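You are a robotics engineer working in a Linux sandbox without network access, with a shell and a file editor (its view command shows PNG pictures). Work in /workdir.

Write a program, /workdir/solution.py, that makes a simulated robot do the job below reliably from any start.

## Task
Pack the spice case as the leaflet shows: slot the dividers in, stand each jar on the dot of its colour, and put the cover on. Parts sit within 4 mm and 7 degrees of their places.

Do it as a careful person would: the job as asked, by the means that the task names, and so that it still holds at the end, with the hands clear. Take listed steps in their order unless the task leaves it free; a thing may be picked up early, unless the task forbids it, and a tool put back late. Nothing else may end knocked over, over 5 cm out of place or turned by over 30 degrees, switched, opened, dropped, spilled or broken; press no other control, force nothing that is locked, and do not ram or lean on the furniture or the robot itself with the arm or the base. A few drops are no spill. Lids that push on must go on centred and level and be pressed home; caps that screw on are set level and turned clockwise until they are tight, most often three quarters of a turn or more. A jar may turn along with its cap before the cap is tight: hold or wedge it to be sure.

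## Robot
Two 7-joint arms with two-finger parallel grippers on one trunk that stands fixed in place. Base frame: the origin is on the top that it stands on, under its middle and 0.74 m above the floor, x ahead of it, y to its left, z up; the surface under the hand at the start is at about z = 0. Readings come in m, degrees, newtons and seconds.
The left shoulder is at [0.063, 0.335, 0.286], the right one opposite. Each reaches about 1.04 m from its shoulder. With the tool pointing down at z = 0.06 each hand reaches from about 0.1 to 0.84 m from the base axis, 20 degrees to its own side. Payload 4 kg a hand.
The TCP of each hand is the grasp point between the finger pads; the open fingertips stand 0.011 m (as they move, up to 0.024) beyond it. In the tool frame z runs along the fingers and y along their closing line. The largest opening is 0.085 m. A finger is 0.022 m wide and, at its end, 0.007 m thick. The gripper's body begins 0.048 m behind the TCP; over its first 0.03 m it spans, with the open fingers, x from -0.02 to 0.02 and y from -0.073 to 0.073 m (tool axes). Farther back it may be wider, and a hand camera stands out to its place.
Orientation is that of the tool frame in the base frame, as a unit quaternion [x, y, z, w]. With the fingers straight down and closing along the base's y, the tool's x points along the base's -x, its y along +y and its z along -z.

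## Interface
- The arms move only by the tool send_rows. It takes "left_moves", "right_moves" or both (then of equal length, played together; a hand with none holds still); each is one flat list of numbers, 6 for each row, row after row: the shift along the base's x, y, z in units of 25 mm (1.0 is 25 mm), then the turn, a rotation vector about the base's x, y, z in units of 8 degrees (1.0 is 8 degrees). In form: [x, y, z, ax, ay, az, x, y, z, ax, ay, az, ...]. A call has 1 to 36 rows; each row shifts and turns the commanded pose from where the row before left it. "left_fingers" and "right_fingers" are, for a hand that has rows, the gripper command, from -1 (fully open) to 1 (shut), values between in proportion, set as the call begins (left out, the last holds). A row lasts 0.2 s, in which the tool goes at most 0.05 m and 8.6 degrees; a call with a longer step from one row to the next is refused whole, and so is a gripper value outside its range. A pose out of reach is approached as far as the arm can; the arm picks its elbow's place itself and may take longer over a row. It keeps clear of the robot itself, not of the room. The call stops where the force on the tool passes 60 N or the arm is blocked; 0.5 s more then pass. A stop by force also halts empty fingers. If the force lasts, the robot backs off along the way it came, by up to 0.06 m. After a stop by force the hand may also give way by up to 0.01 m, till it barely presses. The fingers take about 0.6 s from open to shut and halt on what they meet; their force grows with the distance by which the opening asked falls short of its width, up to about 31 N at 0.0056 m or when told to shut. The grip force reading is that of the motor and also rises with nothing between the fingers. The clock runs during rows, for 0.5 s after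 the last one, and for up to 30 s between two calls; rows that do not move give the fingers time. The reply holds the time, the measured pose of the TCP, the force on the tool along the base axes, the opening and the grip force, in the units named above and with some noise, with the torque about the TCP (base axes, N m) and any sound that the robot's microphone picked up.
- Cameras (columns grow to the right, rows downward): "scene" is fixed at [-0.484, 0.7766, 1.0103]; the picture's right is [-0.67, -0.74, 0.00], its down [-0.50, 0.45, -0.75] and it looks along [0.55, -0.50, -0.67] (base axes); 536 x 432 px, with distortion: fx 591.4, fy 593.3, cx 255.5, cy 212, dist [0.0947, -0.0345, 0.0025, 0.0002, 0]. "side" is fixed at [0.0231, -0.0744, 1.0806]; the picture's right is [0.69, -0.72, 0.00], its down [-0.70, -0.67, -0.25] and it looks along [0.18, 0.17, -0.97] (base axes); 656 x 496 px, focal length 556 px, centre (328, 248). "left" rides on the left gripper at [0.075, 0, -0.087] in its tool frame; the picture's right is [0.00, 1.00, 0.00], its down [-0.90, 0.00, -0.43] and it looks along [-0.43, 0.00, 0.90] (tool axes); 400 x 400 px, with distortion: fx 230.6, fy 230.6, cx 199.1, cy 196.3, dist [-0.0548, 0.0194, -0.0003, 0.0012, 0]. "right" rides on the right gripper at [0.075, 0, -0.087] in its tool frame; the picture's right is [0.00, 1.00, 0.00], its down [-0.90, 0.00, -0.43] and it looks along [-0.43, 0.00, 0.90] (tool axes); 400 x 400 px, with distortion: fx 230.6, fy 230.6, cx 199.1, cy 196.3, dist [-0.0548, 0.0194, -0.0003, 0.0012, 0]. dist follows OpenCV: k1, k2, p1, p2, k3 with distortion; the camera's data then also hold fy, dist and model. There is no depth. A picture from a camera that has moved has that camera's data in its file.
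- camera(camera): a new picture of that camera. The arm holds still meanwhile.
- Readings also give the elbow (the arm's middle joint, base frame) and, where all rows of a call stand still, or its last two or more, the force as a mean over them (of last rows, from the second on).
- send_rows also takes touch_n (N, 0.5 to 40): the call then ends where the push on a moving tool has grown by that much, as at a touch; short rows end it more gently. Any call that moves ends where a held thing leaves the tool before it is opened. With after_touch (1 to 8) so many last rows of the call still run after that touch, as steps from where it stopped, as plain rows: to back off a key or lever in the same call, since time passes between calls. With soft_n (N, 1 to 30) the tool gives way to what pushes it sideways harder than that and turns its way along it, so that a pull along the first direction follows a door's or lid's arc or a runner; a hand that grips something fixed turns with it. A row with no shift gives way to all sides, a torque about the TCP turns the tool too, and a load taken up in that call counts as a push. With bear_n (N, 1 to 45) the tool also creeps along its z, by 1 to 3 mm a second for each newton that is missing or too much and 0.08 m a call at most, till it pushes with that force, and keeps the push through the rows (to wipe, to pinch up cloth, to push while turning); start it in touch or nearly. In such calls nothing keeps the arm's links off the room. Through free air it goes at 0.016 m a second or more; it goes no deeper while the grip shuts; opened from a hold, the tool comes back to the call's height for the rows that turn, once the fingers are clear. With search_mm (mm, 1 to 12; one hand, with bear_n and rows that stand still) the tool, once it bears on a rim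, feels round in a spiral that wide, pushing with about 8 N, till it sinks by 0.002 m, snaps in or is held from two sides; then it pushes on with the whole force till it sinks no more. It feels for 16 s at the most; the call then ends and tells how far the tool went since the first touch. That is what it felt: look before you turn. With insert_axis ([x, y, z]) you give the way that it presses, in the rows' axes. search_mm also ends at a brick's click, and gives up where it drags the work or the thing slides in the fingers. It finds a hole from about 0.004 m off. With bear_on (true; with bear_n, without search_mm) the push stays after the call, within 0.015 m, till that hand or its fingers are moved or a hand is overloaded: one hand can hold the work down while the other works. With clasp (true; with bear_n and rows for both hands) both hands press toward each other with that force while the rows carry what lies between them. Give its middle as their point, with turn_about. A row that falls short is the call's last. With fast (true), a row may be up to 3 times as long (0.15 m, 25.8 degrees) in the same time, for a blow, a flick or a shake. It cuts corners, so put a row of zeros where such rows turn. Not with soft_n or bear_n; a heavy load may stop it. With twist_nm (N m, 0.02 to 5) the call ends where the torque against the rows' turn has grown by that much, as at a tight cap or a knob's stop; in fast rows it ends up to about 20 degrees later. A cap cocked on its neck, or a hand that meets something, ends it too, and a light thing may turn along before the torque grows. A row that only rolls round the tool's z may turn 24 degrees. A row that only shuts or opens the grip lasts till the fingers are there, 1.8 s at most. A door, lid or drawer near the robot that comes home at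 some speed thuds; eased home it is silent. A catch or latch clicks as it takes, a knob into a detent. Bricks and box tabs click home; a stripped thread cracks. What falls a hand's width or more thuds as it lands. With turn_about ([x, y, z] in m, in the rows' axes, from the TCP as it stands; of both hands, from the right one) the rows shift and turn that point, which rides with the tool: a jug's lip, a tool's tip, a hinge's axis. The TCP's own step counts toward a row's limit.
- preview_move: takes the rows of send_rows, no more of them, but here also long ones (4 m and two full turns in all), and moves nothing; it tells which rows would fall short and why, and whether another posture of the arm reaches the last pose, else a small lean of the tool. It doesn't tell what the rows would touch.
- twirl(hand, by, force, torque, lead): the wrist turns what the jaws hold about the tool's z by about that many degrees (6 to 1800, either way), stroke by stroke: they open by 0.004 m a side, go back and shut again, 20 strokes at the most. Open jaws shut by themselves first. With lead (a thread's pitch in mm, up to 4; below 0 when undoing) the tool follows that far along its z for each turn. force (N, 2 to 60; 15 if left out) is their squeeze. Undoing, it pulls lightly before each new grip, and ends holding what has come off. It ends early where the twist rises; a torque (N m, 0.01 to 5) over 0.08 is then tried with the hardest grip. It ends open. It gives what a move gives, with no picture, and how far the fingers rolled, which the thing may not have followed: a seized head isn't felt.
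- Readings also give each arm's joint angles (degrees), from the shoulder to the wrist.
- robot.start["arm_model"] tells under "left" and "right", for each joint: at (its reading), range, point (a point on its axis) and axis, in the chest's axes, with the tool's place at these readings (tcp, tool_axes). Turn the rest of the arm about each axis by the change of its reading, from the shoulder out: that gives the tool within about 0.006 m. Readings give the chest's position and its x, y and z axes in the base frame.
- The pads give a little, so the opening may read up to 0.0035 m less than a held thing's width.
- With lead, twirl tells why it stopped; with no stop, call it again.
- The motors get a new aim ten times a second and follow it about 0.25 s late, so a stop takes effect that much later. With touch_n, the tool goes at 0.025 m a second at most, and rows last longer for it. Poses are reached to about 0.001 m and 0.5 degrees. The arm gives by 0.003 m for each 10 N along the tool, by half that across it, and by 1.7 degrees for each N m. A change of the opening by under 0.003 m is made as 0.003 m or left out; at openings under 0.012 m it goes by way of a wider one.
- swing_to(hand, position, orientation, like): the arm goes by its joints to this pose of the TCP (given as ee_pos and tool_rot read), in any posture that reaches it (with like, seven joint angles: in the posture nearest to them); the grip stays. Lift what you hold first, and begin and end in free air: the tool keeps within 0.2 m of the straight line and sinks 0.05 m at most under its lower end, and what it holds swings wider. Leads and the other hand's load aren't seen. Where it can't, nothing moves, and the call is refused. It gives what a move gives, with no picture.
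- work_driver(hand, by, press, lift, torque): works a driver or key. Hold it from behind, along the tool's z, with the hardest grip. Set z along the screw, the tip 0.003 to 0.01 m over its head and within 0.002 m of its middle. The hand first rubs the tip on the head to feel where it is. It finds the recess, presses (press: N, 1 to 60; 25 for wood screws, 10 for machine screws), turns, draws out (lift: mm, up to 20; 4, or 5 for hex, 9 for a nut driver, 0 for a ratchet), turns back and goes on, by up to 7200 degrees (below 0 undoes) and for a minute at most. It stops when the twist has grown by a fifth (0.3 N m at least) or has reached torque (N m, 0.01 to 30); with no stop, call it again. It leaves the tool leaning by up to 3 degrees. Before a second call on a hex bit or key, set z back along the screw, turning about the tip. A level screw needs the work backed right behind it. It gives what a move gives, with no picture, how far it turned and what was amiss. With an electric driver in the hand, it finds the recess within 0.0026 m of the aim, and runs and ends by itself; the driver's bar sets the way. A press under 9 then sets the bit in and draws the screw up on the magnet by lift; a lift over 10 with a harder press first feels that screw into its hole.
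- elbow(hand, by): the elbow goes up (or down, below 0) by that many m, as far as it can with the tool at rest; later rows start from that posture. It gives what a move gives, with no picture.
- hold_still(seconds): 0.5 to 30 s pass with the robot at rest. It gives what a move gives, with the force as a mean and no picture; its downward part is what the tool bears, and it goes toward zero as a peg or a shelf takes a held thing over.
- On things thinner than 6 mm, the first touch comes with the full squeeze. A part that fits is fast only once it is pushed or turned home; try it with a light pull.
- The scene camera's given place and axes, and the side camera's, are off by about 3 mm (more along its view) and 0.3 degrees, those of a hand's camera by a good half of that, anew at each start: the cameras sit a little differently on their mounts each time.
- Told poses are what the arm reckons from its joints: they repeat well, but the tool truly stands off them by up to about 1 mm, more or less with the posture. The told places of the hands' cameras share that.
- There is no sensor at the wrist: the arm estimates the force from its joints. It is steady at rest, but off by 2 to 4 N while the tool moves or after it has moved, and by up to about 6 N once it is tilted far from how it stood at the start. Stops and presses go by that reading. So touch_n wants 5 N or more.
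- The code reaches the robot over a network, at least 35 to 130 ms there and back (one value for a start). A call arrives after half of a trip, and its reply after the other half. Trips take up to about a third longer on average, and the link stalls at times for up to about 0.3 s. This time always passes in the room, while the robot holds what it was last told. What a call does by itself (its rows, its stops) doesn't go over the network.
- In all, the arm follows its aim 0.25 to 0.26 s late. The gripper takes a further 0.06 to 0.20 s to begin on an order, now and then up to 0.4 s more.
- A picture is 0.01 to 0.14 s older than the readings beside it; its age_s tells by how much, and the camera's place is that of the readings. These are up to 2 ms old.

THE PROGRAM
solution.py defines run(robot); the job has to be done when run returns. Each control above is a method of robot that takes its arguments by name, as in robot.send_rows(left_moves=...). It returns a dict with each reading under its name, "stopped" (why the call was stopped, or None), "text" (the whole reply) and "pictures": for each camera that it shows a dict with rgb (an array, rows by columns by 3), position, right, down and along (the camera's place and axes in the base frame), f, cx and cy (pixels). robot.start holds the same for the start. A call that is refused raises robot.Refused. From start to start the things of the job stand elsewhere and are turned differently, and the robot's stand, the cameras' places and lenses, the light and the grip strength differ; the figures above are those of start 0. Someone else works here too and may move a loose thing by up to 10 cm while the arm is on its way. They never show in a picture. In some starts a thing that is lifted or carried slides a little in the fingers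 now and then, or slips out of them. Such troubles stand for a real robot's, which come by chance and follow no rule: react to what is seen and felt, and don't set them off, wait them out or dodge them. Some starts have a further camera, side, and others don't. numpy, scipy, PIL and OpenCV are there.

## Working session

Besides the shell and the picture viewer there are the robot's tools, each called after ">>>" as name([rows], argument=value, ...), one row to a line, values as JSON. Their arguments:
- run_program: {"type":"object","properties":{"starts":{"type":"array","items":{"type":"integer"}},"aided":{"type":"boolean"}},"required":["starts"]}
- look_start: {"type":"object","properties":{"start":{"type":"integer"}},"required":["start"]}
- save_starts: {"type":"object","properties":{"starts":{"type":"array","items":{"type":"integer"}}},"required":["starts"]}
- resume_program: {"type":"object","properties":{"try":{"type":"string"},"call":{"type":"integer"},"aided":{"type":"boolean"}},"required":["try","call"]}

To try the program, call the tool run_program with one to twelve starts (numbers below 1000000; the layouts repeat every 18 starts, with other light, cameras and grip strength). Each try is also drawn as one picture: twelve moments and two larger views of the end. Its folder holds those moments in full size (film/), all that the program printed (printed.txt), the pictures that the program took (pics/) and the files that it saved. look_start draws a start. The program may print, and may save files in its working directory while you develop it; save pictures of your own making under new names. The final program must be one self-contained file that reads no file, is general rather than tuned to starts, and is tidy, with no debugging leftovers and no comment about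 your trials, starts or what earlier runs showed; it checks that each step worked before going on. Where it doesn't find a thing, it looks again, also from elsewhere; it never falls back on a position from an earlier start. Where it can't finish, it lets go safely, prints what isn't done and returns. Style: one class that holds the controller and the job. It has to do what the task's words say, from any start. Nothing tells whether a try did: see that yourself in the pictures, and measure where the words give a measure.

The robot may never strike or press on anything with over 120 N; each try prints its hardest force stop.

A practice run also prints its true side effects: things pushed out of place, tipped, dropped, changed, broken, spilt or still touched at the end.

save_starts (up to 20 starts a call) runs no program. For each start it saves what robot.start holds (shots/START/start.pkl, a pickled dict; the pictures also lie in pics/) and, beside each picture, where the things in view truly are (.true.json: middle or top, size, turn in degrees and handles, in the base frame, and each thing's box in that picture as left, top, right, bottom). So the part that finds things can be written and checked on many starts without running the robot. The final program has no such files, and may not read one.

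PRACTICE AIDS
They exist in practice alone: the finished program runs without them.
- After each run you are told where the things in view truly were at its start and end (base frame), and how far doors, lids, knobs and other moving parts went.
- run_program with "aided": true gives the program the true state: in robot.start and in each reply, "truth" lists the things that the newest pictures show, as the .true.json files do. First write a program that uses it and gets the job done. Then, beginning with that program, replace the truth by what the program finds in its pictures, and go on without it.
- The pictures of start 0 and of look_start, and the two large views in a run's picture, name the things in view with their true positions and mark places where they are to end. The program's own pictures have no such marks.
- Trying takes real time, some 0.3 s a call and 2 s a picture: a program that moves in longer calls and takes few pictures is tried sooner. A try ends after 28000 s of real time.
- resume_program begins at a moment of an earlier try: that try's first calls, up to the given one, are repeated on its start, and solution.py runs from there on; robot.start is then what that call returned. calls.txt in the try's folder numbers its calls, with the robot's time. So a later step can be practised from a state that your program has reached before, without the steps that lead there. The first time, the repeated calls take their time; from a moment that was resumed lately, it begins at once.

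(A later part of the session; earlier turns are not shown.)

>>> run_program(starts=[149,144,155,148,151,152], aided=true)

```text
start 149: the program ran to its end; ended at 488 s after 250 calls; force stops 0; side effects: none; picture: runs/022_start149/film.png
truly, at the start (base frame, m): spice case middle [0.356, 0.125, 0.025], turned -43.0 degrees; long divider middle [0.312, 0.415, 0.031], turned -90.0 degrees; cross divider middle [0.242, 0.484, 0.031], turned -90.0 degrees; cross divider middle [0.241, 0.348, 0.031], turned -90.0 degrees; turmeric jar middle [0.337, -0.271, 0.044], turned 104.0 degrees; paprika jar middle [0.43, -0.379, 0.035], turned -137.0 degrees; mint jar middle [0.268, -0.136, 0.044], turned -157.0 degrees; salt jar middle [0.405, -0.132, 0.044], turned -133.0 degrees; pepper jar middle [0.062, -0.182, 0.035], turned -9.0 degrees; sumac jar middle [0.513, -0.208, 0.035], turned 117.0 degrees; spice case cover middle [0.415, 0.414, 0.047], turned -90.0 degrees; spice case leaflet middle [0.605, 0.12, 0.133], turned -90.0 degrees; divider board middle [0.347, 0.415, 0.013], turned -90.0 degrees; jar board middle [0.341, -0.196, 0.005], turned -90.0 degrees
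truly, at the end (base frame, m): spice case middle [0.357, 0.124, 0.025], turned -43.0 degrees; long divider middle [0.357, 0.125, 0.026], turned 137.0 degrees; cross divider middle [0.377, 0.106, 0.026], turned -143.0 degrees; cross divider middle [0.336, 0.144, 0.026], turned -133.0 degrees; turmeric jar middle [0.334, 0.185, 0.039], turned 152.0 degrees; paprika jar middle [0.381, 0.06, 0.055], turned -128.0 degrees; mint jar middle [0.42, 0.106, 0.039], turned -140.0 degrees; salt jar middle [0.405, -0.132, 0.044], turned -133.0 degrees; pepper jar middle [0.062, -0.182, 0.035], turned -9.0 degrees; sumac jar middle [0.513, -0.208, 0.035], turned 117.0 degrees; spice case cover middle [0.413, 0.414, 0.047], turned -90.0 degrees; divider board middle [0.345, 0.415, 0.013], turned -90.0 degrees; jar board middle [0.341, -0.196, 0.005], turned -90.0 degrees; spice case leaflet middle [0.605, 0.12, 0.133], turned -90.0 degrees; clothes basket middle [0.345, 0.692, 0.045], turned -90.0 degrees; teal t-shirt middle [0.364, 0.704, 0.04], its own corners (two of the hem, then the upper outer ends) [[0.424, 0.73, 0.005], [0.373, 0.683, 0.005], [0.257, 0.716, 0.005], [0.339, 0.744, 0.005]], the middle of its top edge [0.348, 0.723, 0.083], 17% lying open
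Stopped: no hand can take the paprika. Not packed: paprika, sumac, pepper, salt, cover.

start 144: the program ran to its end; ended at 2147 s after 1300 calls; force stops 0; side effects: none; picture: runs/022_start144/film.png
truly, at the start (base frame, m): spice case middle [0.323, 0.063, 0.025], turned 121.0 degrees; long divider middle [0.307, 0.373, 0.031], turned -90.0 degrees; cross divider middle [0.237, 0.44, 0.031], turned -90.0 degrees; cross divider middle [0.238, 0.304, 0.031], turned -90.0 degrees; turmeric jar middle [0.184, -0.273, 0.04], turned 110.0 degrees; paprika jar middle [0.399, -0.159, 0.044], turned 17.0 degrees; mint jar middle [0.111, -0.008, 0.035], turned -18.0 degrees; salt jar middle [0.45, -0.242, 0.044], turned -73.0 degrees; pepper jar middle [0.24, -0.15, 0.044], turned 3.0 degrees; sumac jar middle [0.32, -0.121, 0.044], turned -180.0 degrees; spice case cover middle [0.472, 0.391, 0.047], turned 0.0 degrees; divider board middle [0.342, 0.373, 0.013], turned -90.0 degrees; jar board middle [0.345, -0.22, 0.005], turned -90.0 degrees; spice case leaflet middle [0.605, 0.07, 0.133], turned -90.0 degrees; teal t-shirt middle [0.364, 0.654, 0.04], its own corners (two of the hem, then the upper outer ends) [[0.424, 0.68, 0.005], [0.373, 0.633, 0.005], [0.257, 0.666, 0.005], [0.339, 0.694, 0.005]], the middle of its top edge [0.348, 0.673, 0.083], 17% lying open; clothes basket middle [0.345, 0.642, 0.045], turned -90.0 degrees
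truly, at the end (base frame, m): spice case middle [0.322, 0.059, 0.025], turned 121.0 degrees; long divider middle [0.323, 0.059, 0.026], turned 121.0 degrees; cross divider middle [0.308, 0.083, 0.026], turned -149.0 degrees; cross divider middle [0.157, 0.004, 0.022], turned 31.0 degrees; turmeric jar middle [0.184, -0.273, 0.04], turned 110.0 degrees; paprika jar middle [0.321, 0.006, 0.039], turned 69.0 degrees; mint jar middle [0.268, 0.094, 0.039], turned -17.0 degrees; salt jar middle [0.45, -0.242, 0.044], turned -73.0 degrees; pepper jar middle [0.24, -0.15, 0.044], turned 3.0 degrees; sumac jar middle [0.32, -0.121, 0.044], turned -180.0 degrees; spice case cover middle [0.472, 0.391, 0.047], turned 0.0 degrees; divider board middle [0.342, 0.373, 0.013], turned -90.0 degrees; jar board middle [0.345, -0.22, 0.005], turned -90.0 degrees; teal t-shirt middle [0.364, 0.654, 0.04], its own corners (two of the hem, then the upper outer ends) [[0.424, 0.68, 0.005], [0.373, 0.633, 0.005], [0.257, 0.666, 0.005], [0.339, 0.694, 0.005]], the middle of its top edge [0.348, 0.673, 0.083], 17% lying open; clothes basket middle [0.345, 0.642, 0.045], turned -90.0 degrees; spice case leaflet middle [0.605, 0.07, 0.133], turned -90.0 degrees
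Stopped: the second cross divider does not go into its place. Not packed: second cross divider, paprika, turmeric, sumac, pepper, salt, cover.

start 155: the program ran to its end; ended at 954 s after 498 calls; force stops 0; side effects: none; picture: runs/022_start155/film.png
truly, at the start (base frame, m): spice case middle [0.297, 0.177, 0.025], turned 7.0 degrees; long divider middle [0.286, 0.408, 0.031], turned -87.0 degrees; cross divider middle [0.212, 0.472, 0.031], turned -87.0 degrees; cross divider middle [0.22, 0.336, 0.031], turned -87.0 degrees; turmeric jar middle [0.399, -0.297, 0.044], turned 102.0 degrees; paprika jar middle [0.477, -0.211, 0.044], turned 8.0 degrees; mint jar middle [0.316, -0.39, 0.035], turned -55.0 degrees; salt jar middle [0.255, -0.06, 0.044], turned 24.0 degrees; pepper jar middle [0.369, -0.043, 0.044], turned -133.0 degrees; sumac jar middle [0.351, 0.04, 0.035], turned 162.0 degrees; spice case cover middle [0.477, 0.451, 0.045], turned 92.0 degrees; jar board middle [0.345, -0.17, 0.005], turned -90.0 degrees; spice case leaflet middle [0.602, 0.111, 0.133], turned -89.0 degrees; divider board middle [0.321, 0.41, 0.013], turned -87.0 degrees; teal t-shirt middle [0.364, 0.704, 0.04], its own corners (two of the hem, then the upper outer ends) [[0.424, 0.73, 0.005], [0.373, 0.683, 0.005], [0.257, 0.716, 0.005], [0.339, 0.744, 0.005]], the middle of its top edge [0.348, 0.723, 0.083], 17% lying open; clothes basket middle [0.345, 0.692, 0.045], turned -90.0 degrees
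truly, at the end (base frame, m): spice case middle [0.297, 0.177, 0.025], turned 7.0 degrees; long divider middle [0.298, 0.178, 0.026], turned -173.0 degrees; cross divider middle [0.269, 0.174, 0.026], turned 98.0 degrees; cross divider middle [0.325, 0.181, 0.026], turned -83.0 degrees; turmeric jar middle [0.237, 0.199, 0.039], turned 170.0 degrees; paprika jar middle [0.295, 0.206, 0.039], turned 53.0 degrees; mint jar middle [0.349, 0.213, 0.039], turned -18.0 degrees; salt jar middle [0.244, 0.143, 0.039], turned 88.0 degrees; pepper jar middle [0.3, 0.15, 0.039], turned -132.0 degrees; sumac jar middle [0.357, 0.156, 0.039], turned 170.0 degrees; spice case cover middle [0.298, 0.178, 0.065], turned 7.0 degrees; divider board middle [0.32, 0.41, 0.013], turned -87.0 degrees; jar board middle [0.345, -0.17, 0.005], turned -90.0 degrees; spice case leaflet middle [0.602, 0.111, 0.133], turned -89.0 degrees; clothes basket middle [0.345, 0.692, 0.045], turned -90.0 degrees; teal t-shirt middle [0.364, 0.704, 0.04], its own corners (two of the hem, then the upper outer ends) [[0.424, 0.73, 0.005], [0.373, 0.683, 0.005], [0.257, 0.716, 0.005], [0.339, 0.744, 0.005]], the middle of its top edge [0.348, 0.723, 0.083], 17% lying open
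The case is packed.

start 148: the program ran to its end; ended at 870 s after 498 calls; force stops 0; side effects: none; picture: runs/022_start148/film.png
truly, at the start (base frame, m): spice case middle [0.36, -0.1, 0.025], turned -95.0 degrees; long divider middle [0.308, 0.217, 0.031], turned -87.0 degrees; cross divider middle [0.235, 0.282, 0.031], turned -87.0 degrees; cross divider middle [0.241, 0.146, 0.031], turned -87.0 degrees; turmeric jar middle [0.298, -0.483, 0.044], turned 24.0 degrees; paprika jar middle [0.196, -0.401, 0.044], turned -11.0 degrees; mint jar middle [0.438, -0.564, 0.039], turned -135.0 degrees; salt jar middle [0.118, -0.176, 0.035], turned 131.0 degrees; pepper jar middle [0.342, -0.304, 0.044], turned 176.0 degrees; sumac jar middle [0.583, -0.376, 0.035], turned 48.0 degrees; spice case cover middle [0.487, 0.263, 0.046], turned 4.0 degrees; spice case leaflet middle [0.605, -0.08, 0.133], turned -90.0 degrees; jar board middle [0.332, -0.389, 0.005], turned -97.0 degrees; divider board middle [0.343, 0.219, 0.013], turned -87.0 degrees
truly, at the end (base frame, m): spice case middle [0.361, -0.1, 0.025], turned -95.0 degrees; long divider middle [0.361, -0.1, 0.026], turned -95.0 degrees; cross divider middle [0.358, -0.129, 0.026], turned 175.0 degrees; cross divider middle [0.363, -0.071, 0.026], turned -5.0 degrees; turmeric jar middle [0.394, -0.045, 0.039], turned 94.0 degrees; paprika jar middle [0.389, -0.102, 0.039], turned 74.0 degrees; mint jar middle [0.384, -0.159, 0.039], turned -65.0 degrees; salt jar middle [0.337, -0.041, 0.039], turned 109.0 degrees; pepper jar middle [0.332, -0.097, 0.039], turned -143.0 degrees; sumac jar middle [0.327, -0.154, 0.039], turned 103.0 degrees; spice case cover middle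 [0.36, -0.1, 0.065], turned -95.0 degrees; jar board middle [0.332, -0.389, 0.005], turned -97.0 degrees; teal t-shirt middle [0.364, 0.504, 0.04], its own corners (two of the hem, then the upper outer ends) [[0.424, 0.53, 0.005], [0.373, 0.483, 0.005], [0.257, 0.516, 0.005], [0.339, 0.544, 0.005]], the middle of its top edge [0.348, 0.523, 0.083], 17% lying open; clothes basket middle [0.345, 0.492, 0.045], turned -90.0 degrees; divider board middle [0.34, 0.219, 0.013], turned -87.0 degrees; spice case leaflet middle [0.605, -0.08, 0.133], turned -90.0 degrees
The case is packed.

start 151: the program ran to its end; ended at 2845 s after 1855 calls; force stops 0; side effects: none; picture: runs/022_start151/film.png
truly, at the start (base frame, m): spice case middle [0.371, 0.054, 0.025], turned 86.0 degrees; long divider middle [0.305, 0.315, 0.031], turned -95.0 degrees; cross divider middle [0.242, 0.389, 0.031], turned -95.0 degrees; cross divider middle [0.23, 0.254, 0.031], turned -95.0 degrees; turmeric jar middle [0.417, -0.157, 0.044], turned 91.0 degrees; paprika jar middle [0.196, -0.04, 0.035], turned 170.0 degrees; mint jar middle [0.253, -0.226, 0.044], turned -22.0 degrees; salt jar middle [0.557, -0.443, 0.035], turned 73.0 degrees; pepper jar middle [0.188, -0.304, 0.04], turned 107.0 degrees; sumac jar middle [0.258, -0.475, 0.035], turned 77.0 degrees; spice case cover middle [0.453, 0.328, 0.047], turned 170.0 degrees; jar board middle [0.345, -0.27, 0.005], turned -90.0 degrees; spice case leaflet middle [0.605, 0.02, 0.133], turned -90.0 degrees; divider board middle [0.34, 0.312, 0.013], turned -95.0 degrees
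truly, at the end (base frame, m): spice case middle [0.375, 0.057, 0.025], turned 87.0 degrees; long divider middle [0.375, 0.058, 0.026], turned -93.0 degrees; cross divider middle [0.376, 0.086, 0.026], turned 177.0 degrees; cross divider middle [0.374, 0.029, 0.026], turned 6.0 degrees; turmeric jar middle [0.343, -0.001, 0.039], turned 86.0 degrees; paprika jar middle [0.345, 0.056, 0.039], turned 167.0 degrees; mint jar middle [0.349, 0.115, 0.039], turned 21.0 degrees; salt jar middle [0.4, -0.001, 0.039], turned 106.0 degrees; pepper jar middle [0.186, -0.304, 0.04], turned 109.0 degrees; sumac jar middle [0.405, 0.111, 0.039], turned 133.0 degrees; spice case cover middle [0.451, 0.328, 0.047], turned 170.0 degrees; divider board middle [0.338, 0.312, 0.013], turned -95.0 degrees; jar board middle [0.345, -0.27, 0.005], turned -90.0 degrees; teal t-shirt middle [0.364, 0.604, 0.04], its own corners (two of the hem, then the upper outer ends) [[0.424, 0.63, 0.005], [0.373, 0.583, 0.005], [0.257, 0.616, 0.005], [0.339, 0.644, 0.005]], the middle of its top edge [0.348, 0.623, 0.083], 17% lying open; clothes basket middle [0.345, 0.592, 0.045], turned -90.0 degrees
Stopped: the pepper does not go into its place. Not packed: pepper, cover.

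start 152: the program ran to its end; ended at 837 s after 483 calls; force stops 0; side effects: none; picture: runs/022_start152/film.png
truly, at the start (base frame, m): spice case middle [0.328, -0.068, 0.025], turned 127.0 degrees; long divider middle [0.309, 0.222, 0.031], turned -93.0 degrees; cross divider middle [0.243, 0.293, 0.031], turned -93.0 degrees; cross divider middle [0.236, 0.158, 0.031], turned -93.0 degrees; turmeric jar middle [0.234, -0.465, 0.044], turned 93.0 degrees; paprika jar middle [0.392, -0.471, 0.044], turned 99.0 degrees; mint jar middle [0.103, -0.182, 0.035], turned -133.0 degrees; salt jar middle [0.242, -0.309, 0.044], turned 101.0 degrees; pepper jar middle [0.337, -0.231, 0.04], turned 174.0 degrees; sumac jar middle [0.138, -0.482, 0.039], turned -33.0 degrees; spice case cover middle [0.46, 0.266, 0.047], turned 2.0 degrees; spice case leaflet middle [0.605, -0.08, 0.133], turned -90.0 degrees; jar board middle [0.293, -0.392, 0.005], turned -83.0 degrees; divider board middle [0.344, 0.22, 0.013], turned -93.0 degrees
truly, at the end (base frame, m): spice case middle [0.329, -0.068, 0.025], turned 126.0 degrees; long divider middle [0.329, -0.068, 0.026], turned -54.0 degrees; cross divider middle [0.312, -0.046, 0.026], turned -144.0 degrees; cross divider middle [0.346, -0.09, 0.026], turned -144.0 degrees; turmeric jar middle [0.339, -0.131, 0.039], turned 174.0 degrees; paprika jar middle [0.306, -0.086, 0.039], turned 166.0 degrees; mint jar middle [0.272, -0.04, 0.039], turned -112.0 degrees; salt jar middle [0.388, -0.098, 0.039], turned 119.0 degrees; pepper jar middle [0.353, -0.052, 0.039], turned -135.0 degrees; sumac jar middle [0.318, -0.005, 0.039], turned -176.0 degrees; spice case cover middle [0.329, -0.069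, 0.065], turned -53.0 degrees; teal t-shirt middle [0.364, 0.504, 0.04], its own corners (two of the hem, then the upper outer ends) [[0.424, 0.53, 0.005], [0.373, 0.483, 0.005], [0.257, 0.516, 0.005], [0.339, 0.544, 0.005]], the middle of its top edge [0.348, 0.523, 0.083], 17% lying open; clothes basket middle [0.345, 0.492, 0.045], turned -90.0 degrees; jar board middle [0.293, -0.392, 0.005], turned -83.0 degrees; divider board middle [0.342, 0.221, 0.013], turned -93.0 degrees; spice case leaflet middle [0.605, -0.08, 0.133], turned -90.0 degrees
The case is packed.
```

```bash
cd /workdir; grep -h "find basket\|fence" runs/022*/log.txt | awk '$1<40' | cut -c1-120; F='    refine\|    fit\|swing\|watch\|lower 0 7 OK\|misfit\|take True'; echo 149; grep -v "$F" runs/022_start149/log.txt | awk '$1>40' | cut -c1-150; echo 144;  grep -v "$F" runs/022_start144/log.txt | awk '$1>40' | cut -c1-150 | head -90
```

```text
 29   66   find basket (0.346 0.645 0.044 t0 y-0) err [ 1.2  3.3 -0.5] tilt 0 yaw +89.9
 29   66 fence 0.76
 29   66 fence -0.505
 29   67   find basket (0.348 0.493 0.045 t0 y0) err [ 2.5  0.8 -0.2] tilt 0 yaw -90.0
 29   67 fence 0.705
 29   67 fence -0.655
 29   71   find basket (0.348 0.696 0.045 t0 y-0) err [3.1 3.6 0. ] tilt 0 yaw +89.9
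 29   71 fence 0.795
 29   71 fence -0.46
 30   72   find basket (0.344 0.596 0.045 t0 y0) err [-0.6  3.9 -0.3] tilt 0 yaw -90.0
 30   72 fence 0.795
 30   72 fence -0.555
 29   65   find basket (0.346 0.492 0.045 t0 y-0) err [ 1.2  0.3 -0.2] tilt 0 yaw +89.8
 29   65 fence 0.705
 29   65 fence -0.65
 29   68   find basket (0.344 0.695 0.045 t0 y0) err [-1.2  3.  -0.1] tilt 0 yaw -90.0
 29   68 fence 0.795
 29   68 fence -0.46
149
 56  143   stop: stopped in row 14 (left hand): the force on the tool changed by as much as was asked; the commanded pose now l touch 7
 66  158 PLAN first cross divider left cost 1.86 lean 6/6 roll 42/74 w 0.003 goal [0.38 0.1  0.  ] 0.4s
 90  194   stop: stopped in row 14 (left hand): the force on the tool changed by as much as was asked; the commanded pose now l touch 7
 99  203 PLAN second cross divider left cost 3.10 lean 24/24 roll -133/-122 w 0.003 goal [0.34 0.14 0.  ] 0.6s
135  264 PLAN turmeric right cost 0.57 lean 0/0 roll -58/-60 w 0.036 goal [0.34 0.18 0.  ] 14.5s
166  306 PLAN mint right cost 0.60 lean 0/0 roll -59/-49 w 0.036 goal [0.42 0.11 0.  ] 7.2s
197  357 PLAN paprika right cost 0.86 lean 1/0 roll -37/-40 w 0.036 goal [0.38 0.15 0.  ] 3.2s
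210  382 INJECT paprika 16 19 [0.38 0.08 0.18]
212  384   TRAVEL FAILED right [0.38 0.15 0.16] [0.38 0.08 0.18] [38.7, 37.1, -22.2, 81.6, 14.6, 64.0, -53.9]
212  384 SLIPPED paprika [0.38 0.08 0.18]
215  390 REVIEW paprika [0.38 0.08 0.13]
249  455   find case (0.356 0.124 0.025 t0 y137) err [-0.8  0.3  0. ] tilt 0 yaw +0.2
249  455   find paprika (0.380 0.060 0.055 t56 y-52) err [-1.3  0.2  0.2] tilt 56 yaw +0.0
249  455   truth paprika jar [0.381, 0.06, 0.055] 56 -128.0
249  455 NO PLAN paprika 24
249  455 NO PLAN paprika False
249  455 NO PLAN paprika 72
249  455 NO PLAN paprika False
250  488 END ['long divider', 'turmeric', 'mint', 'first cross divider', 'second cross divider'] real 607 cpu 107 MB 436 pics 73
144
 66  149 PLAN first cross divider left cost 1.70 lean 12/12 roll 42/62 w 0.003 goal [0.31 0.09 0.  ] 0.5s
 90  184   stop: stopped in row 14 (left hand): the force on the tool changed by as much as was asked; the commanded pose now l touch 7
 99  192 PLAN second cross divider left cost 2.63 lean 24/24 roll 137/100 w 0.003 goal [0.34 0.04 0.  ] 0.4s
135  248 PLAN mint right cost 0.69 lean 0/0 roll -67/-64 w 0.036 goal [0.27 0.1  0.  ] 11.2s
166  289 PLAN paprika right cost 0.77 lean 0/0 roll -57/-58 w 0.036 goal [0.3  0.05 0.  ] 7.6s
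180  317 INJECT paprika 8 10 [0.31 0.02 0.18]
182  319   TRAVEL FAILED right [0.3  0.05 0.16] [0.31 0.02 0.18] [33.4, 27.8, -29.6, 100.0, 15.9, 56.4, -73.0]
182  319 SLIPPED paprika [0.31 0.02 0.18]
185  325 REVIEW paprika [0.31 0.02 0.13]
220  393   find paprika (0.329 -0.005 0.057 t58 y-67) err [ 0.4 -0.5  0.7] tilt 58 yaw +0.0
220  393 ASKEW second cross divider (0.338 0.038 0.026 t0 y24) err [0.6 0.  0.1] tilt 3 yaw +0.6
220  393   truth paprika jar [0.329, -0.005, 0.056] 58 43.0
221  393 PLAN second cross divider left cost 1.58 lean 6/6 roll 63/70 w 0.003 goal [0.34 0.04 0.  ] 13.4s
240  439   stop: stopped in row 4 (left hand): the force on the tool changed by as much as was asked; the commanded pose now li touch 10
240  439   lower 0 7 FAILED
248  445   stop: stopped in row 4 (left hand): the force on the tool changed by as much as was asked; the commanded pose now li touch 10
248  445   lower 0 9 FAILED
253  449   stop: stopped in row 4 (left hand): the force on the tool changed by as much as was asked; the commanded pose now li touch 10
253  449   lower 0.0012 9 FAILED
258  453   stop: stopped in row 4 (left hand): the force on the tool changed by as much as was asked; the commanded pose now li touch 10
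258  453   lower -0.0012 9 FAILED
263  457   stop: stopped in row 5 (left hand): the force on the tool changed by as much as was asked; the commanded pose now li touch 10
263  457   lower 0.0024 12 FAILED
268  462   stop: stopped in row 5 (left hand): the force on the tool changed by as much as was asked; the commanded pose now li touch 10
268  462   lower -0.0024 12 FAILED
270  465 SETDOWN second cross divider
270  465   TRAVEL FAILED left [0.36 0.05 0.1 ] [0.36 0.05 0.13] [53.2, 25.7, 10.5, 110.0, -2.3, 43.4, -73.0]
272  467   stop: stopped in row 5 (left hand): the force on the tool changed by as much as was asked; the commanded pose now li touch 10
273  469   stop: stopped in row 4 (left hand): the force on the tool changed by as much as was asked; the commanded pose now li touch 7
276  473 REVIEW None [0.34 0.04 0.04]
311  538   find second cross divider (0.361 0.025 0.047 t90 y16) err [-0.  -0.6  0.5] tilt 90 yaw +0.1
311  538   find paprika (0.321 0.010 0.039 t1 y-140) err [ 0.8 -0.1  0.5] tilt 0 yaw +0.0
311  538 NO PLAN second cross divider 2
312  538 PLAN second cross divider left cost 5.26 lean 49/49 roll -138/-138 w 0.044 goal False 10.5s
325  580 HANDOVER second cross divider
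347  616   handover True
353  623   stop: stopped in row 5 (right hand): the force on the tool changed by as much as was asked; the commanded pose now l touch 10
353  623   lower 0 7 FAILED
361  629   stop: stopped in row 4 (right hand): the force on the tool changed by as much as was asked; the commanded pose now l touch 10
361  629   lower 0 9 FAILED
366  633   stop: stopped in row 5 (right hand): the force on the tool changed by as much as was asked; the commanded pose now l touch 10
366  633   lower 0.0012 9 FAILED
371  637   stop: stopped in row 4 (right hand): the force on the tool changed by as much as was asked; the commanded pose now l touch 10
371  637   lower -0.0012 9 FAILED
376  641   stop: stopped in row 4 (right hand): the force on the tool changed by as much as was asked; the commanded pose now l touch 10
376  641   lower 0.0024 12 FAILED
381  645   stop: stopped in row 4 (right hand): the force on the tool changed by as much as was asked; the commanded pose now l touch 10
381  645   lower -0.0024 12 FAILED
383  649 SETDOWN second cross divider
389  657   stop: stopped in row 5 (right hand): the force on the tool changed by as much as was asked; the commanded pose now l touch 7
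392  661 REVIEW None [ 0.21 -0.08  0.03]
426  723   find second cross divider (0.203 -0.055 0.002 t90 y-153) err [ 0.7  0.5 -0.5] tilt 90 yaw -0.5
426  723 NO PLAN second cross divider 2
427  723 PLAN second cross divider right cost 2.76 lean 0/0 roll 138/138 w 0.044 goal False 14.4s
440  765 HANDOVER second cross divider
462  800   handover True
468  808   stop: stopped in row 5 (left hand): the force on the tool changed by as much as was asked; the commanded pose now li touch 10
468  808   lower 0 7 FAILED
473  812   stop: stopped in row 5 (left hand): the force on the tool changed by as much as was asked; the commanded pose now li touch 10
473  812   lower 0 9 FAILED
478  816   stop: stopped in row 5 (left hand): the force on the tool changed by as much as was asked; the commanded pose now li touch 10
478  816   lower 0.0012 9 FAILED
483  821   stop: stopped in row 5 (left hand): the force on the tool changed by as much as was asked; the commanded pose now li touch 10
483  821   lower -0.0012 9 FAILED
488  825   stop: stopped in row 5 (left hand): the force on the tool changed by as much as was asked; the commanded pose now li touch 10
488  825   lower 0.0024 12 FAILED
493  829   stop: stopped in row 5 (left hand): the force on the tool changed by as much as was asked; the commanded pose now li touch 10
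493  829   lower -0.0024 12 FAILED
496  836 SETDOWN second cross divider
502  850   stop: stopped in row 9 (left hand): the force on the tool changed by as much as was asked; the commanded pose now li touch 7
505  854 REVIEW None [0.15 0.01 0.03]
543  939 PLAN second cross divider left cost 0.90 lean 1/0 roll 101/75 w 0.003 goal [0.34 0.04 0.  ] 5.7s
562  964   stop: stopped in row 4 (left hand): the force on the tool changed by as much as was asked; the commanded pose now li touch 10
562  964   lower 0 7 FAILED
567  968   stop: stopped in row 5 (left hand): the force on the tool changed by as much as was asked; the commanded pose now li touch 10
567  968   lower 0 9 FAILED
572  972   stop: stopped in row 5 (left hand): the force on the tool changed by as much as was asked; the commanded pose now li touch 10
572  972   lower 0.0012 9 FAILED
577  976   stop: stopped in row 5 (left hand): the force on the tool changed by as much as was asked; the commanded pose now li touch 10
577  976   lower -0.0012 9 FAILED
582  980   stop: stopped in row 4 (left hand): the force on the tool changed by as much as was asked; the commanded pose now li touch 10
582  980   lower 0.0024 12 FAILED
587  985   stop: stopped in row 5 (left hand): the force on the tool changed by as much as was asked; the commanded pose now li touch 10
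587  985   lower -0.0024 12 FAILED
590  991 SETDOWN second cross divider
596 1000   stop: stopped in row 9 (left hand): the force on the tool changed by as much as was asked; the commanded pose now li touch 7
599 1005 REVIEW None [0.15 0.01 0.03]
638 1091 PLAN second cross divider left cost 0.90 lean 1/0 roll 102/75 w 0.003 goal [0.34 0.04 0.  ] 6.9s
657 1116   stop: stopped in row 5 (left hand): the force on the tool changed by as much as was asked; the commanded pose now li touch 10
657 1116   lower 0 7 FAILED
```

```bash
cd /workdir; F='    refine\|    fit\|swing\|watch\|lower 0 7 OK\|misfit\|take True'; grep -v "$F" runs/022_start151/log.txt | awk '$1>25' | cut -c1-150 | grep -v "find [lcrt]" | head -75; grep "refine pepper" runs/022_start151/log.txt | head -24 | cut -c1-150
```

```text
 30   72 mount left [-0.61  0.    0.84] [ 0.17 -0.37 -0.  ] 5
 30   72 mount right [-0.86 -0.36 -0.11] [ 0.19 -0.38 -0.  ] 5
 30   72   find basket (0.344 0.596 0.045 t0 y0) err [-0.6  3.9 -0.3] tilt 0 yaw -90.0
 30   72   find first cross divider (0.241 0.388 0.030 t1 y-95) err [-1.3 -0.7 -1. ] tilt 0 yaw +0.0
 30   72   find second cross divider (0.228 0.253 0.030 t0 y-95) err [-1.8 -1.  -1.1] tilt 0 yaw +0.1
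 30   72   find mint (0.253 -0.226 0.044 t1 y-65) err [-0.3 -0.1  0.1] tilt 0 yaw +0.0
 30   72   find paprika (0.196 -0.041 0.035 t0 y65) err [-0.4 -0.8  0.1] tilt 0 yaw +0.0
 30   72   find sumac (0.258 -0.475 0.035 t1 y-83) err [-0.1  0.3 -0.2] tilt 0 yaw +0.0
 30   72   find pepper (0.188 -0.304 0.040 t17 y-180) err [ 0.2 -0.   0.2] tilt 18 yaw +0.0
 30   72   find salt (0.557 -0.443 0.035 t1 y-106) err [-0.5 -0.4 -0.3] tilt 0 yaw +0.0
 30   72 fence 0.795
 30   72 fence -0.555
 30   72 dots True {'mint': (np.float64(-1.0), np.float64(-0.5)), 'paprika': (np.float64(0.0), np.float64(-0.5)), 'turmeric': (np.float64(1.0), np.flo
 32   99 PLAN long divider left cost 2.04 lean 12/12 roll 74/120 w 0.003 goal [0.37 0.05 0.  ] 11.3s
 68  156 PLAN first cross divider left cost 1.98 lean 18/18 roll 43/27 w 0.003 goal [0.37 0.08 0.  ] 2.2s
104  205 PLAN second cross divider left cost 2.21 lean 18/18 roll -42/32 w 0.003 goal [0.37 0.03 0.  ] 2.7s
138  264 PLAN paprika right cost 0.69 lean 0/0 roll -65/-59 w 0.036 goal [0.34 0.06 0.  ] 12.7s
152  286 INJECT paprika 9 9 [0.34 0.06 0.13]
154  288   TRAVEL FAILED right [0.34 0.06 0.13] [0.34 0.06 0.13] [24.5, 43.7, -49.4, 93.4, 36.7, 60.7, -89.0]
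154  288 SLIPPED paprika [0.34 0.06 0.13]
157  295 REVIEW paprika [0.34 0.06 0.09]
193  362   find paprika (0.340 0.059 0.040 t0 y-19) err [-0.1 -0.1  1. ] tilt 0 yaw +0.0
193  362   truth paprika jar [0.34, 0.059, 0.039] 0 166.0
195  384 PLAN paprika left cost 1.27 lean 0/0 roll -125/-125 w 0.036 goal [0.34 0.06 0.01] 15.8s
224  436 PLAN mint right cost 0.73 lean 12/12 roll -46/-42 w 0.036 goal [0.35 0.11 0.  ] 11.9s
252  474 PLAN turmeric right cost 0.88 lean 0/0 roll -27/-25 w 0.036 goal [ 0.34 -0.    0.  ] 10.5s
279  518 PLAN sumac right cost 0.83 lean 1/0 roll 6/-27 w 0.036 goal [0.4  0.11 0.  ] 3.3s
308  565 PLAN salt right cost 1.05 lean 1/0 roll -32/-34 w 0.036 goal [ 0.39 -0.01  0.  ] 3.2s
322  593 INJECT salt 14 17 [ 0.42 -0.07  0.18]
323  594   SOUND heard: thud
324  595   TRAVEL FAILED right [ 0.39 -0.01  0.16] [ 0.42 -0.07  0.18] [4.9, 34.3, -48.6, 97.8, 29.2, 60.9, -60.7]
324  595 SLIPPED salt [ 0.42 -0.07  0.18]
327  601 REVIEW salt [ 0.42 -0.07  0.13]
361  661   find salt (0.415 -0.067 0.036 t0 y153) err [-0.6 -0.1  0.8] tilt 0 yaw +0.0
361  661   truth salt jar [0.416, -0.067, 0.035] 0 118.0
362  661 PLAN salt right cost 1.16 lean 0/0 roll 83/116 w 0.036 goal [ 0.39 -0.01  0.  ] 12.2s
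374  698   stop: stopped in row 7 (right hand): the held thing left the tool; the commanded pose is now the measured one touch None
374  698   SOUND heard: thud
374  698   TRAVEL FAILED right [ 0.39 -0.01  0.16] [ 0.39 -0.01  0.16] [4.1, 59.5, -83.1, 94.2, 59.7, 82.1, 21.5]
374  698 SLIPPED salt [ 0.39 -0.01  0.16]
377  704 REVIEW salt [ 0.39 -0.01  0.11]
410  767   find salt (0.397 0.004 0.040 t0 y89) err [-0.5 -0.   1.1] tilt 0 yaw +0.0
410  767   truth salt jar [0.397, 0.004, 0.039] 0 106.0
412  794 PLAN salt left cost 1.40 lean 0/0 roll 56/57 w 0.036 goal [ 0.4 -0.   0. ] 23.9s
444  839 PLAN pepper right cost 2.57 lean 20/36 roll -7/107 w 0.036 goal [0.4  0.05 0.  ] 3.6s
468  873   stop: stopped in row 5 (right hand): the force on the tool changed by as much as was asked; the commanded pose now l touch 7
470  873   lower 0 7 FAILED
477  882   stop: stopped in row 5 (right hand): the force on the tool changed by as much as was asked; the commanded pose now l touch 9
479  882   lower 0 9 FAILED
487  892   stop: stopped in row 6 (right hand): the force on the tool changed by as much as was asked; the commanded pose now l touch 9
489  892   lower 0.0012 9 FAILED
497  901   stop: stopped in row 6 (right hand): the force on the tool changed by as much as was asked; the commanded pose now l touch 9
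499  901   lower -0.0012 9 FAILED
507  910   stop: stopped in row 6 (right hand): the force on the tool changed by as much as was asked; the commanded pose now l touch 12
509  910   lower 0.0024 12 FAILED
517  920   stop: stopped in row 6 (right hand): the force on the tool changed by as much as was asked; the commanded pose now l touch 12
519  920   lower -0.0024 12 FAILED
522  927 SETDOWN pepper
528  940   stop: stopped in row 9 (right hand): the force on the tool changed by as much as was asked; the commanded pose now l touch 7
531  944 REVIEW None [ 0.19 -0.3   0.04]
565  998 PLAN pepper right cost 2.53 lean 20/36 roll -7/108 w 0.036 goal [0.4  0.05 0.  ] 4.4s
587 1039   stop: stopped in row 5 (right hand): the force on the tool changed by as much as was asked; the commanded pose now l touch 7
589 1039   lower 0 7 FAILED
597 1048   stop: stopped in row 5 (right hand): the force on the tool changed by as much as was asked; the commanded pose now l touch 9
599 1048   lower 0 9 FAILED
607 1058   stop: stopped in row 6 (right hand): the force on the tool changed by as much as was asked; the commanded pose now l touch 9
609 1058   lower 0.0012 9 FAILED
617 1068   stop: stopped in row 6 (right hand): the force on the tool changed by as much as was asked; the commanded pose now l touch 9
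619 1068   lower -0.0012 9 FAILED
627 1077   stop: stopped in row 6 (right hand): the force on the tool changed by as much as was asked; the commanded pose now l touch 12
629 1077   lower 0.0024 12 FAILED
637 1087   stop: stopped in row 6 (right hand): the force on the tool changed by as much as was asked; the commanded pose now l touch 12
639 1087   lower -0.0024 12 FAILED
641 1091 SETDOWN pepper
647 1104   stop: stopped in row 9 (right hand): the force on the tool changed by as much as was asked; the commanded pose now l touch 7
 30   72     refine pepper [0, 1, 2] q 0.61 c 0.75 n 471 (0.188 -0.304 0.040 t17 y-180) err [ 0.2 -0.   0.2] tilt 18 yaw +0.0
 30   72     refine pepper [0, 1, 2] q 0.39 c 0.70 n 401 (0.186 -0.310 0.035 t107 y37) err [-1.8 -5.9 -5.3] tilt 18 yaw +0.0
 30   72     refine pepper [0, 1, 2] q 0.38 c 0.70 n 410 (0.187 -0.312 0.031 t100 y44) err [-1.  -8.  -8.8] tilt 18 yaw +0.0
193  362     refine pepper [52, 53, 54] q 0.61 c 0.73 n 558 (0.188 -0.304 0.041 t17 y-179) err [0.3 0.2 0.6] tilt 18 yaw +0.0
361  661     refine pepper [99, 100, 101] q 0.59 c 0.79 n 550 (0.188 -0.304 0.040 t18 y-179) err [ 0.2  0.3 -0. ] tilt 18 yaw +0.0
410  767     refine pepper [114, 115, 116] q 0.59 c 0.78 n 508 (0.188 -0.304 0.040 t17 y180) err [ 0.2  0.2 -0.1] tilt 18 yaw +0.0
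446  842     refine pepper [125] q 0.57 c 0.70 n 147 (0.188 -0.304 0.040 t18 y-178) err [ 0.2  0.3 -0.1] tilt 18 yaw +0.0
446  842     refine pepper [125, 114, 115] q 0.59 c 0.78 n 657 (0.188 -0.304 0.040 t18 y-179) err [0.2 0.3 0.1] tilt 18 yaw +0.0
448  844     refine pepper [126] q 0.61 c 0.70 n 187 (0.188 -0.304 0.040 t18 y-180) err [ 0.3  0.1 -0. ] tilt 18 yaw +0.0
448  844     refine pepper [126, 125, 114] q 0.59 c 0.78 n 842 (0.188 -0.304 0.040 t18 y-179) err [0.3 0.2 0.1] tilt 18 yaw +0.0
564  998     refine pepper [164, 165, 166] q 0.59 c 0.77 n 808 (0.188 -0.303 0.040 t17 y179) err [ 0.3 -0.1  0.1] tilt 18 yaw +0.0
567 1008     refine pepper [167] q 0.58 c 0.70 n 150 (0.188 -0.303 0.040 t18 y-179) err [ 0.2 -0.1 -0.4] tilt 18 yaw +0.0
567 1008     refine pepper [167, 164, 165] q 0.59 c 0.77 n 956 (0.188 -0.303 0.040 t18 y180) err [ 0.3 -0.   0.1] tilt 18 yaw +0.0
569 1011     refine pepper [168] q 0.60 c 0.71 n 186 (0.188 -0.303 0.040 t18 y-180) err [0.3 0.2 0.2] tilt 18 yaw +0.0
569 1011     refine pepper [168, 167, 164] q 0.59 c 0.77 n 1141 (0.188 -0.303 0.040 t18 y-180) err [0.3 0.1 0.3] tilt 18 yaw +0.0
684 1165     refine pepper [204, 205, 206] q 0.60 c 0.77 n 805 (0.188 -0.303 0.040 t17 y179) err [-0.3  0.1 -0.2] tilt 18 yaw +0.0
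687 1176     refine pepper [207] q 0.59 c 0.70 n 147 (0.187 -0.303 0.039 t18 y179) err [-0.7 -0.  -0.7] tilt 18 yaw +0.0
687 1176     refine pepper [207, 204, 205] q 0.60 c 0.77 n 955 (0.188 -0.303 0.040 t17 y179) err [-0.4  0.2 -0.1] tilt 18 yaw +0.0
689 1178     refine pepper [208] q 0.61 c 0.70 n 185 (0.188 -0.303 0.040 t18 y-180) err [-0.2  0.1 -0.1] tilt 18 yaw +0.0
689 1178     refine pepper [208, 207, 204] q 0.60 c 0.77 n 1140 (0.188 -0.303 0.040 t17 y180) err [-0.3  0.2 -0.1] tilt 18 yaw +0.0
801 1328     refine pepper [244, 245, 246] q 0.60 c 0.77 n 804 (0.188 -0.303 0.040 t17 y179) err [-0.4 -0.2  0.2] tilt 17 yaw +0.0
804 1338     refine pepper [247] q 0.58 c 0.70 n 147 (0.187 -0.303 0.040 t18 y-179) err [-0.5 -0.1 -0.3] tilt 17 yaw +0.0
804 1338     refine pepper [247, 244, 245] q 0.60 c 0.77 n 951 (0.188 -0.303 0.040 t17 y180) err [-0.3 -0.1  0.1] tilt 17 yaw +0.0
806 1341     refine pepper [248] q 0.62 c 0.70 n 186 (0.188 -0.303 0.040 t17 y-180) err [-0.2 -0.2 -0.2] tilt 17 yaw +0.0
```

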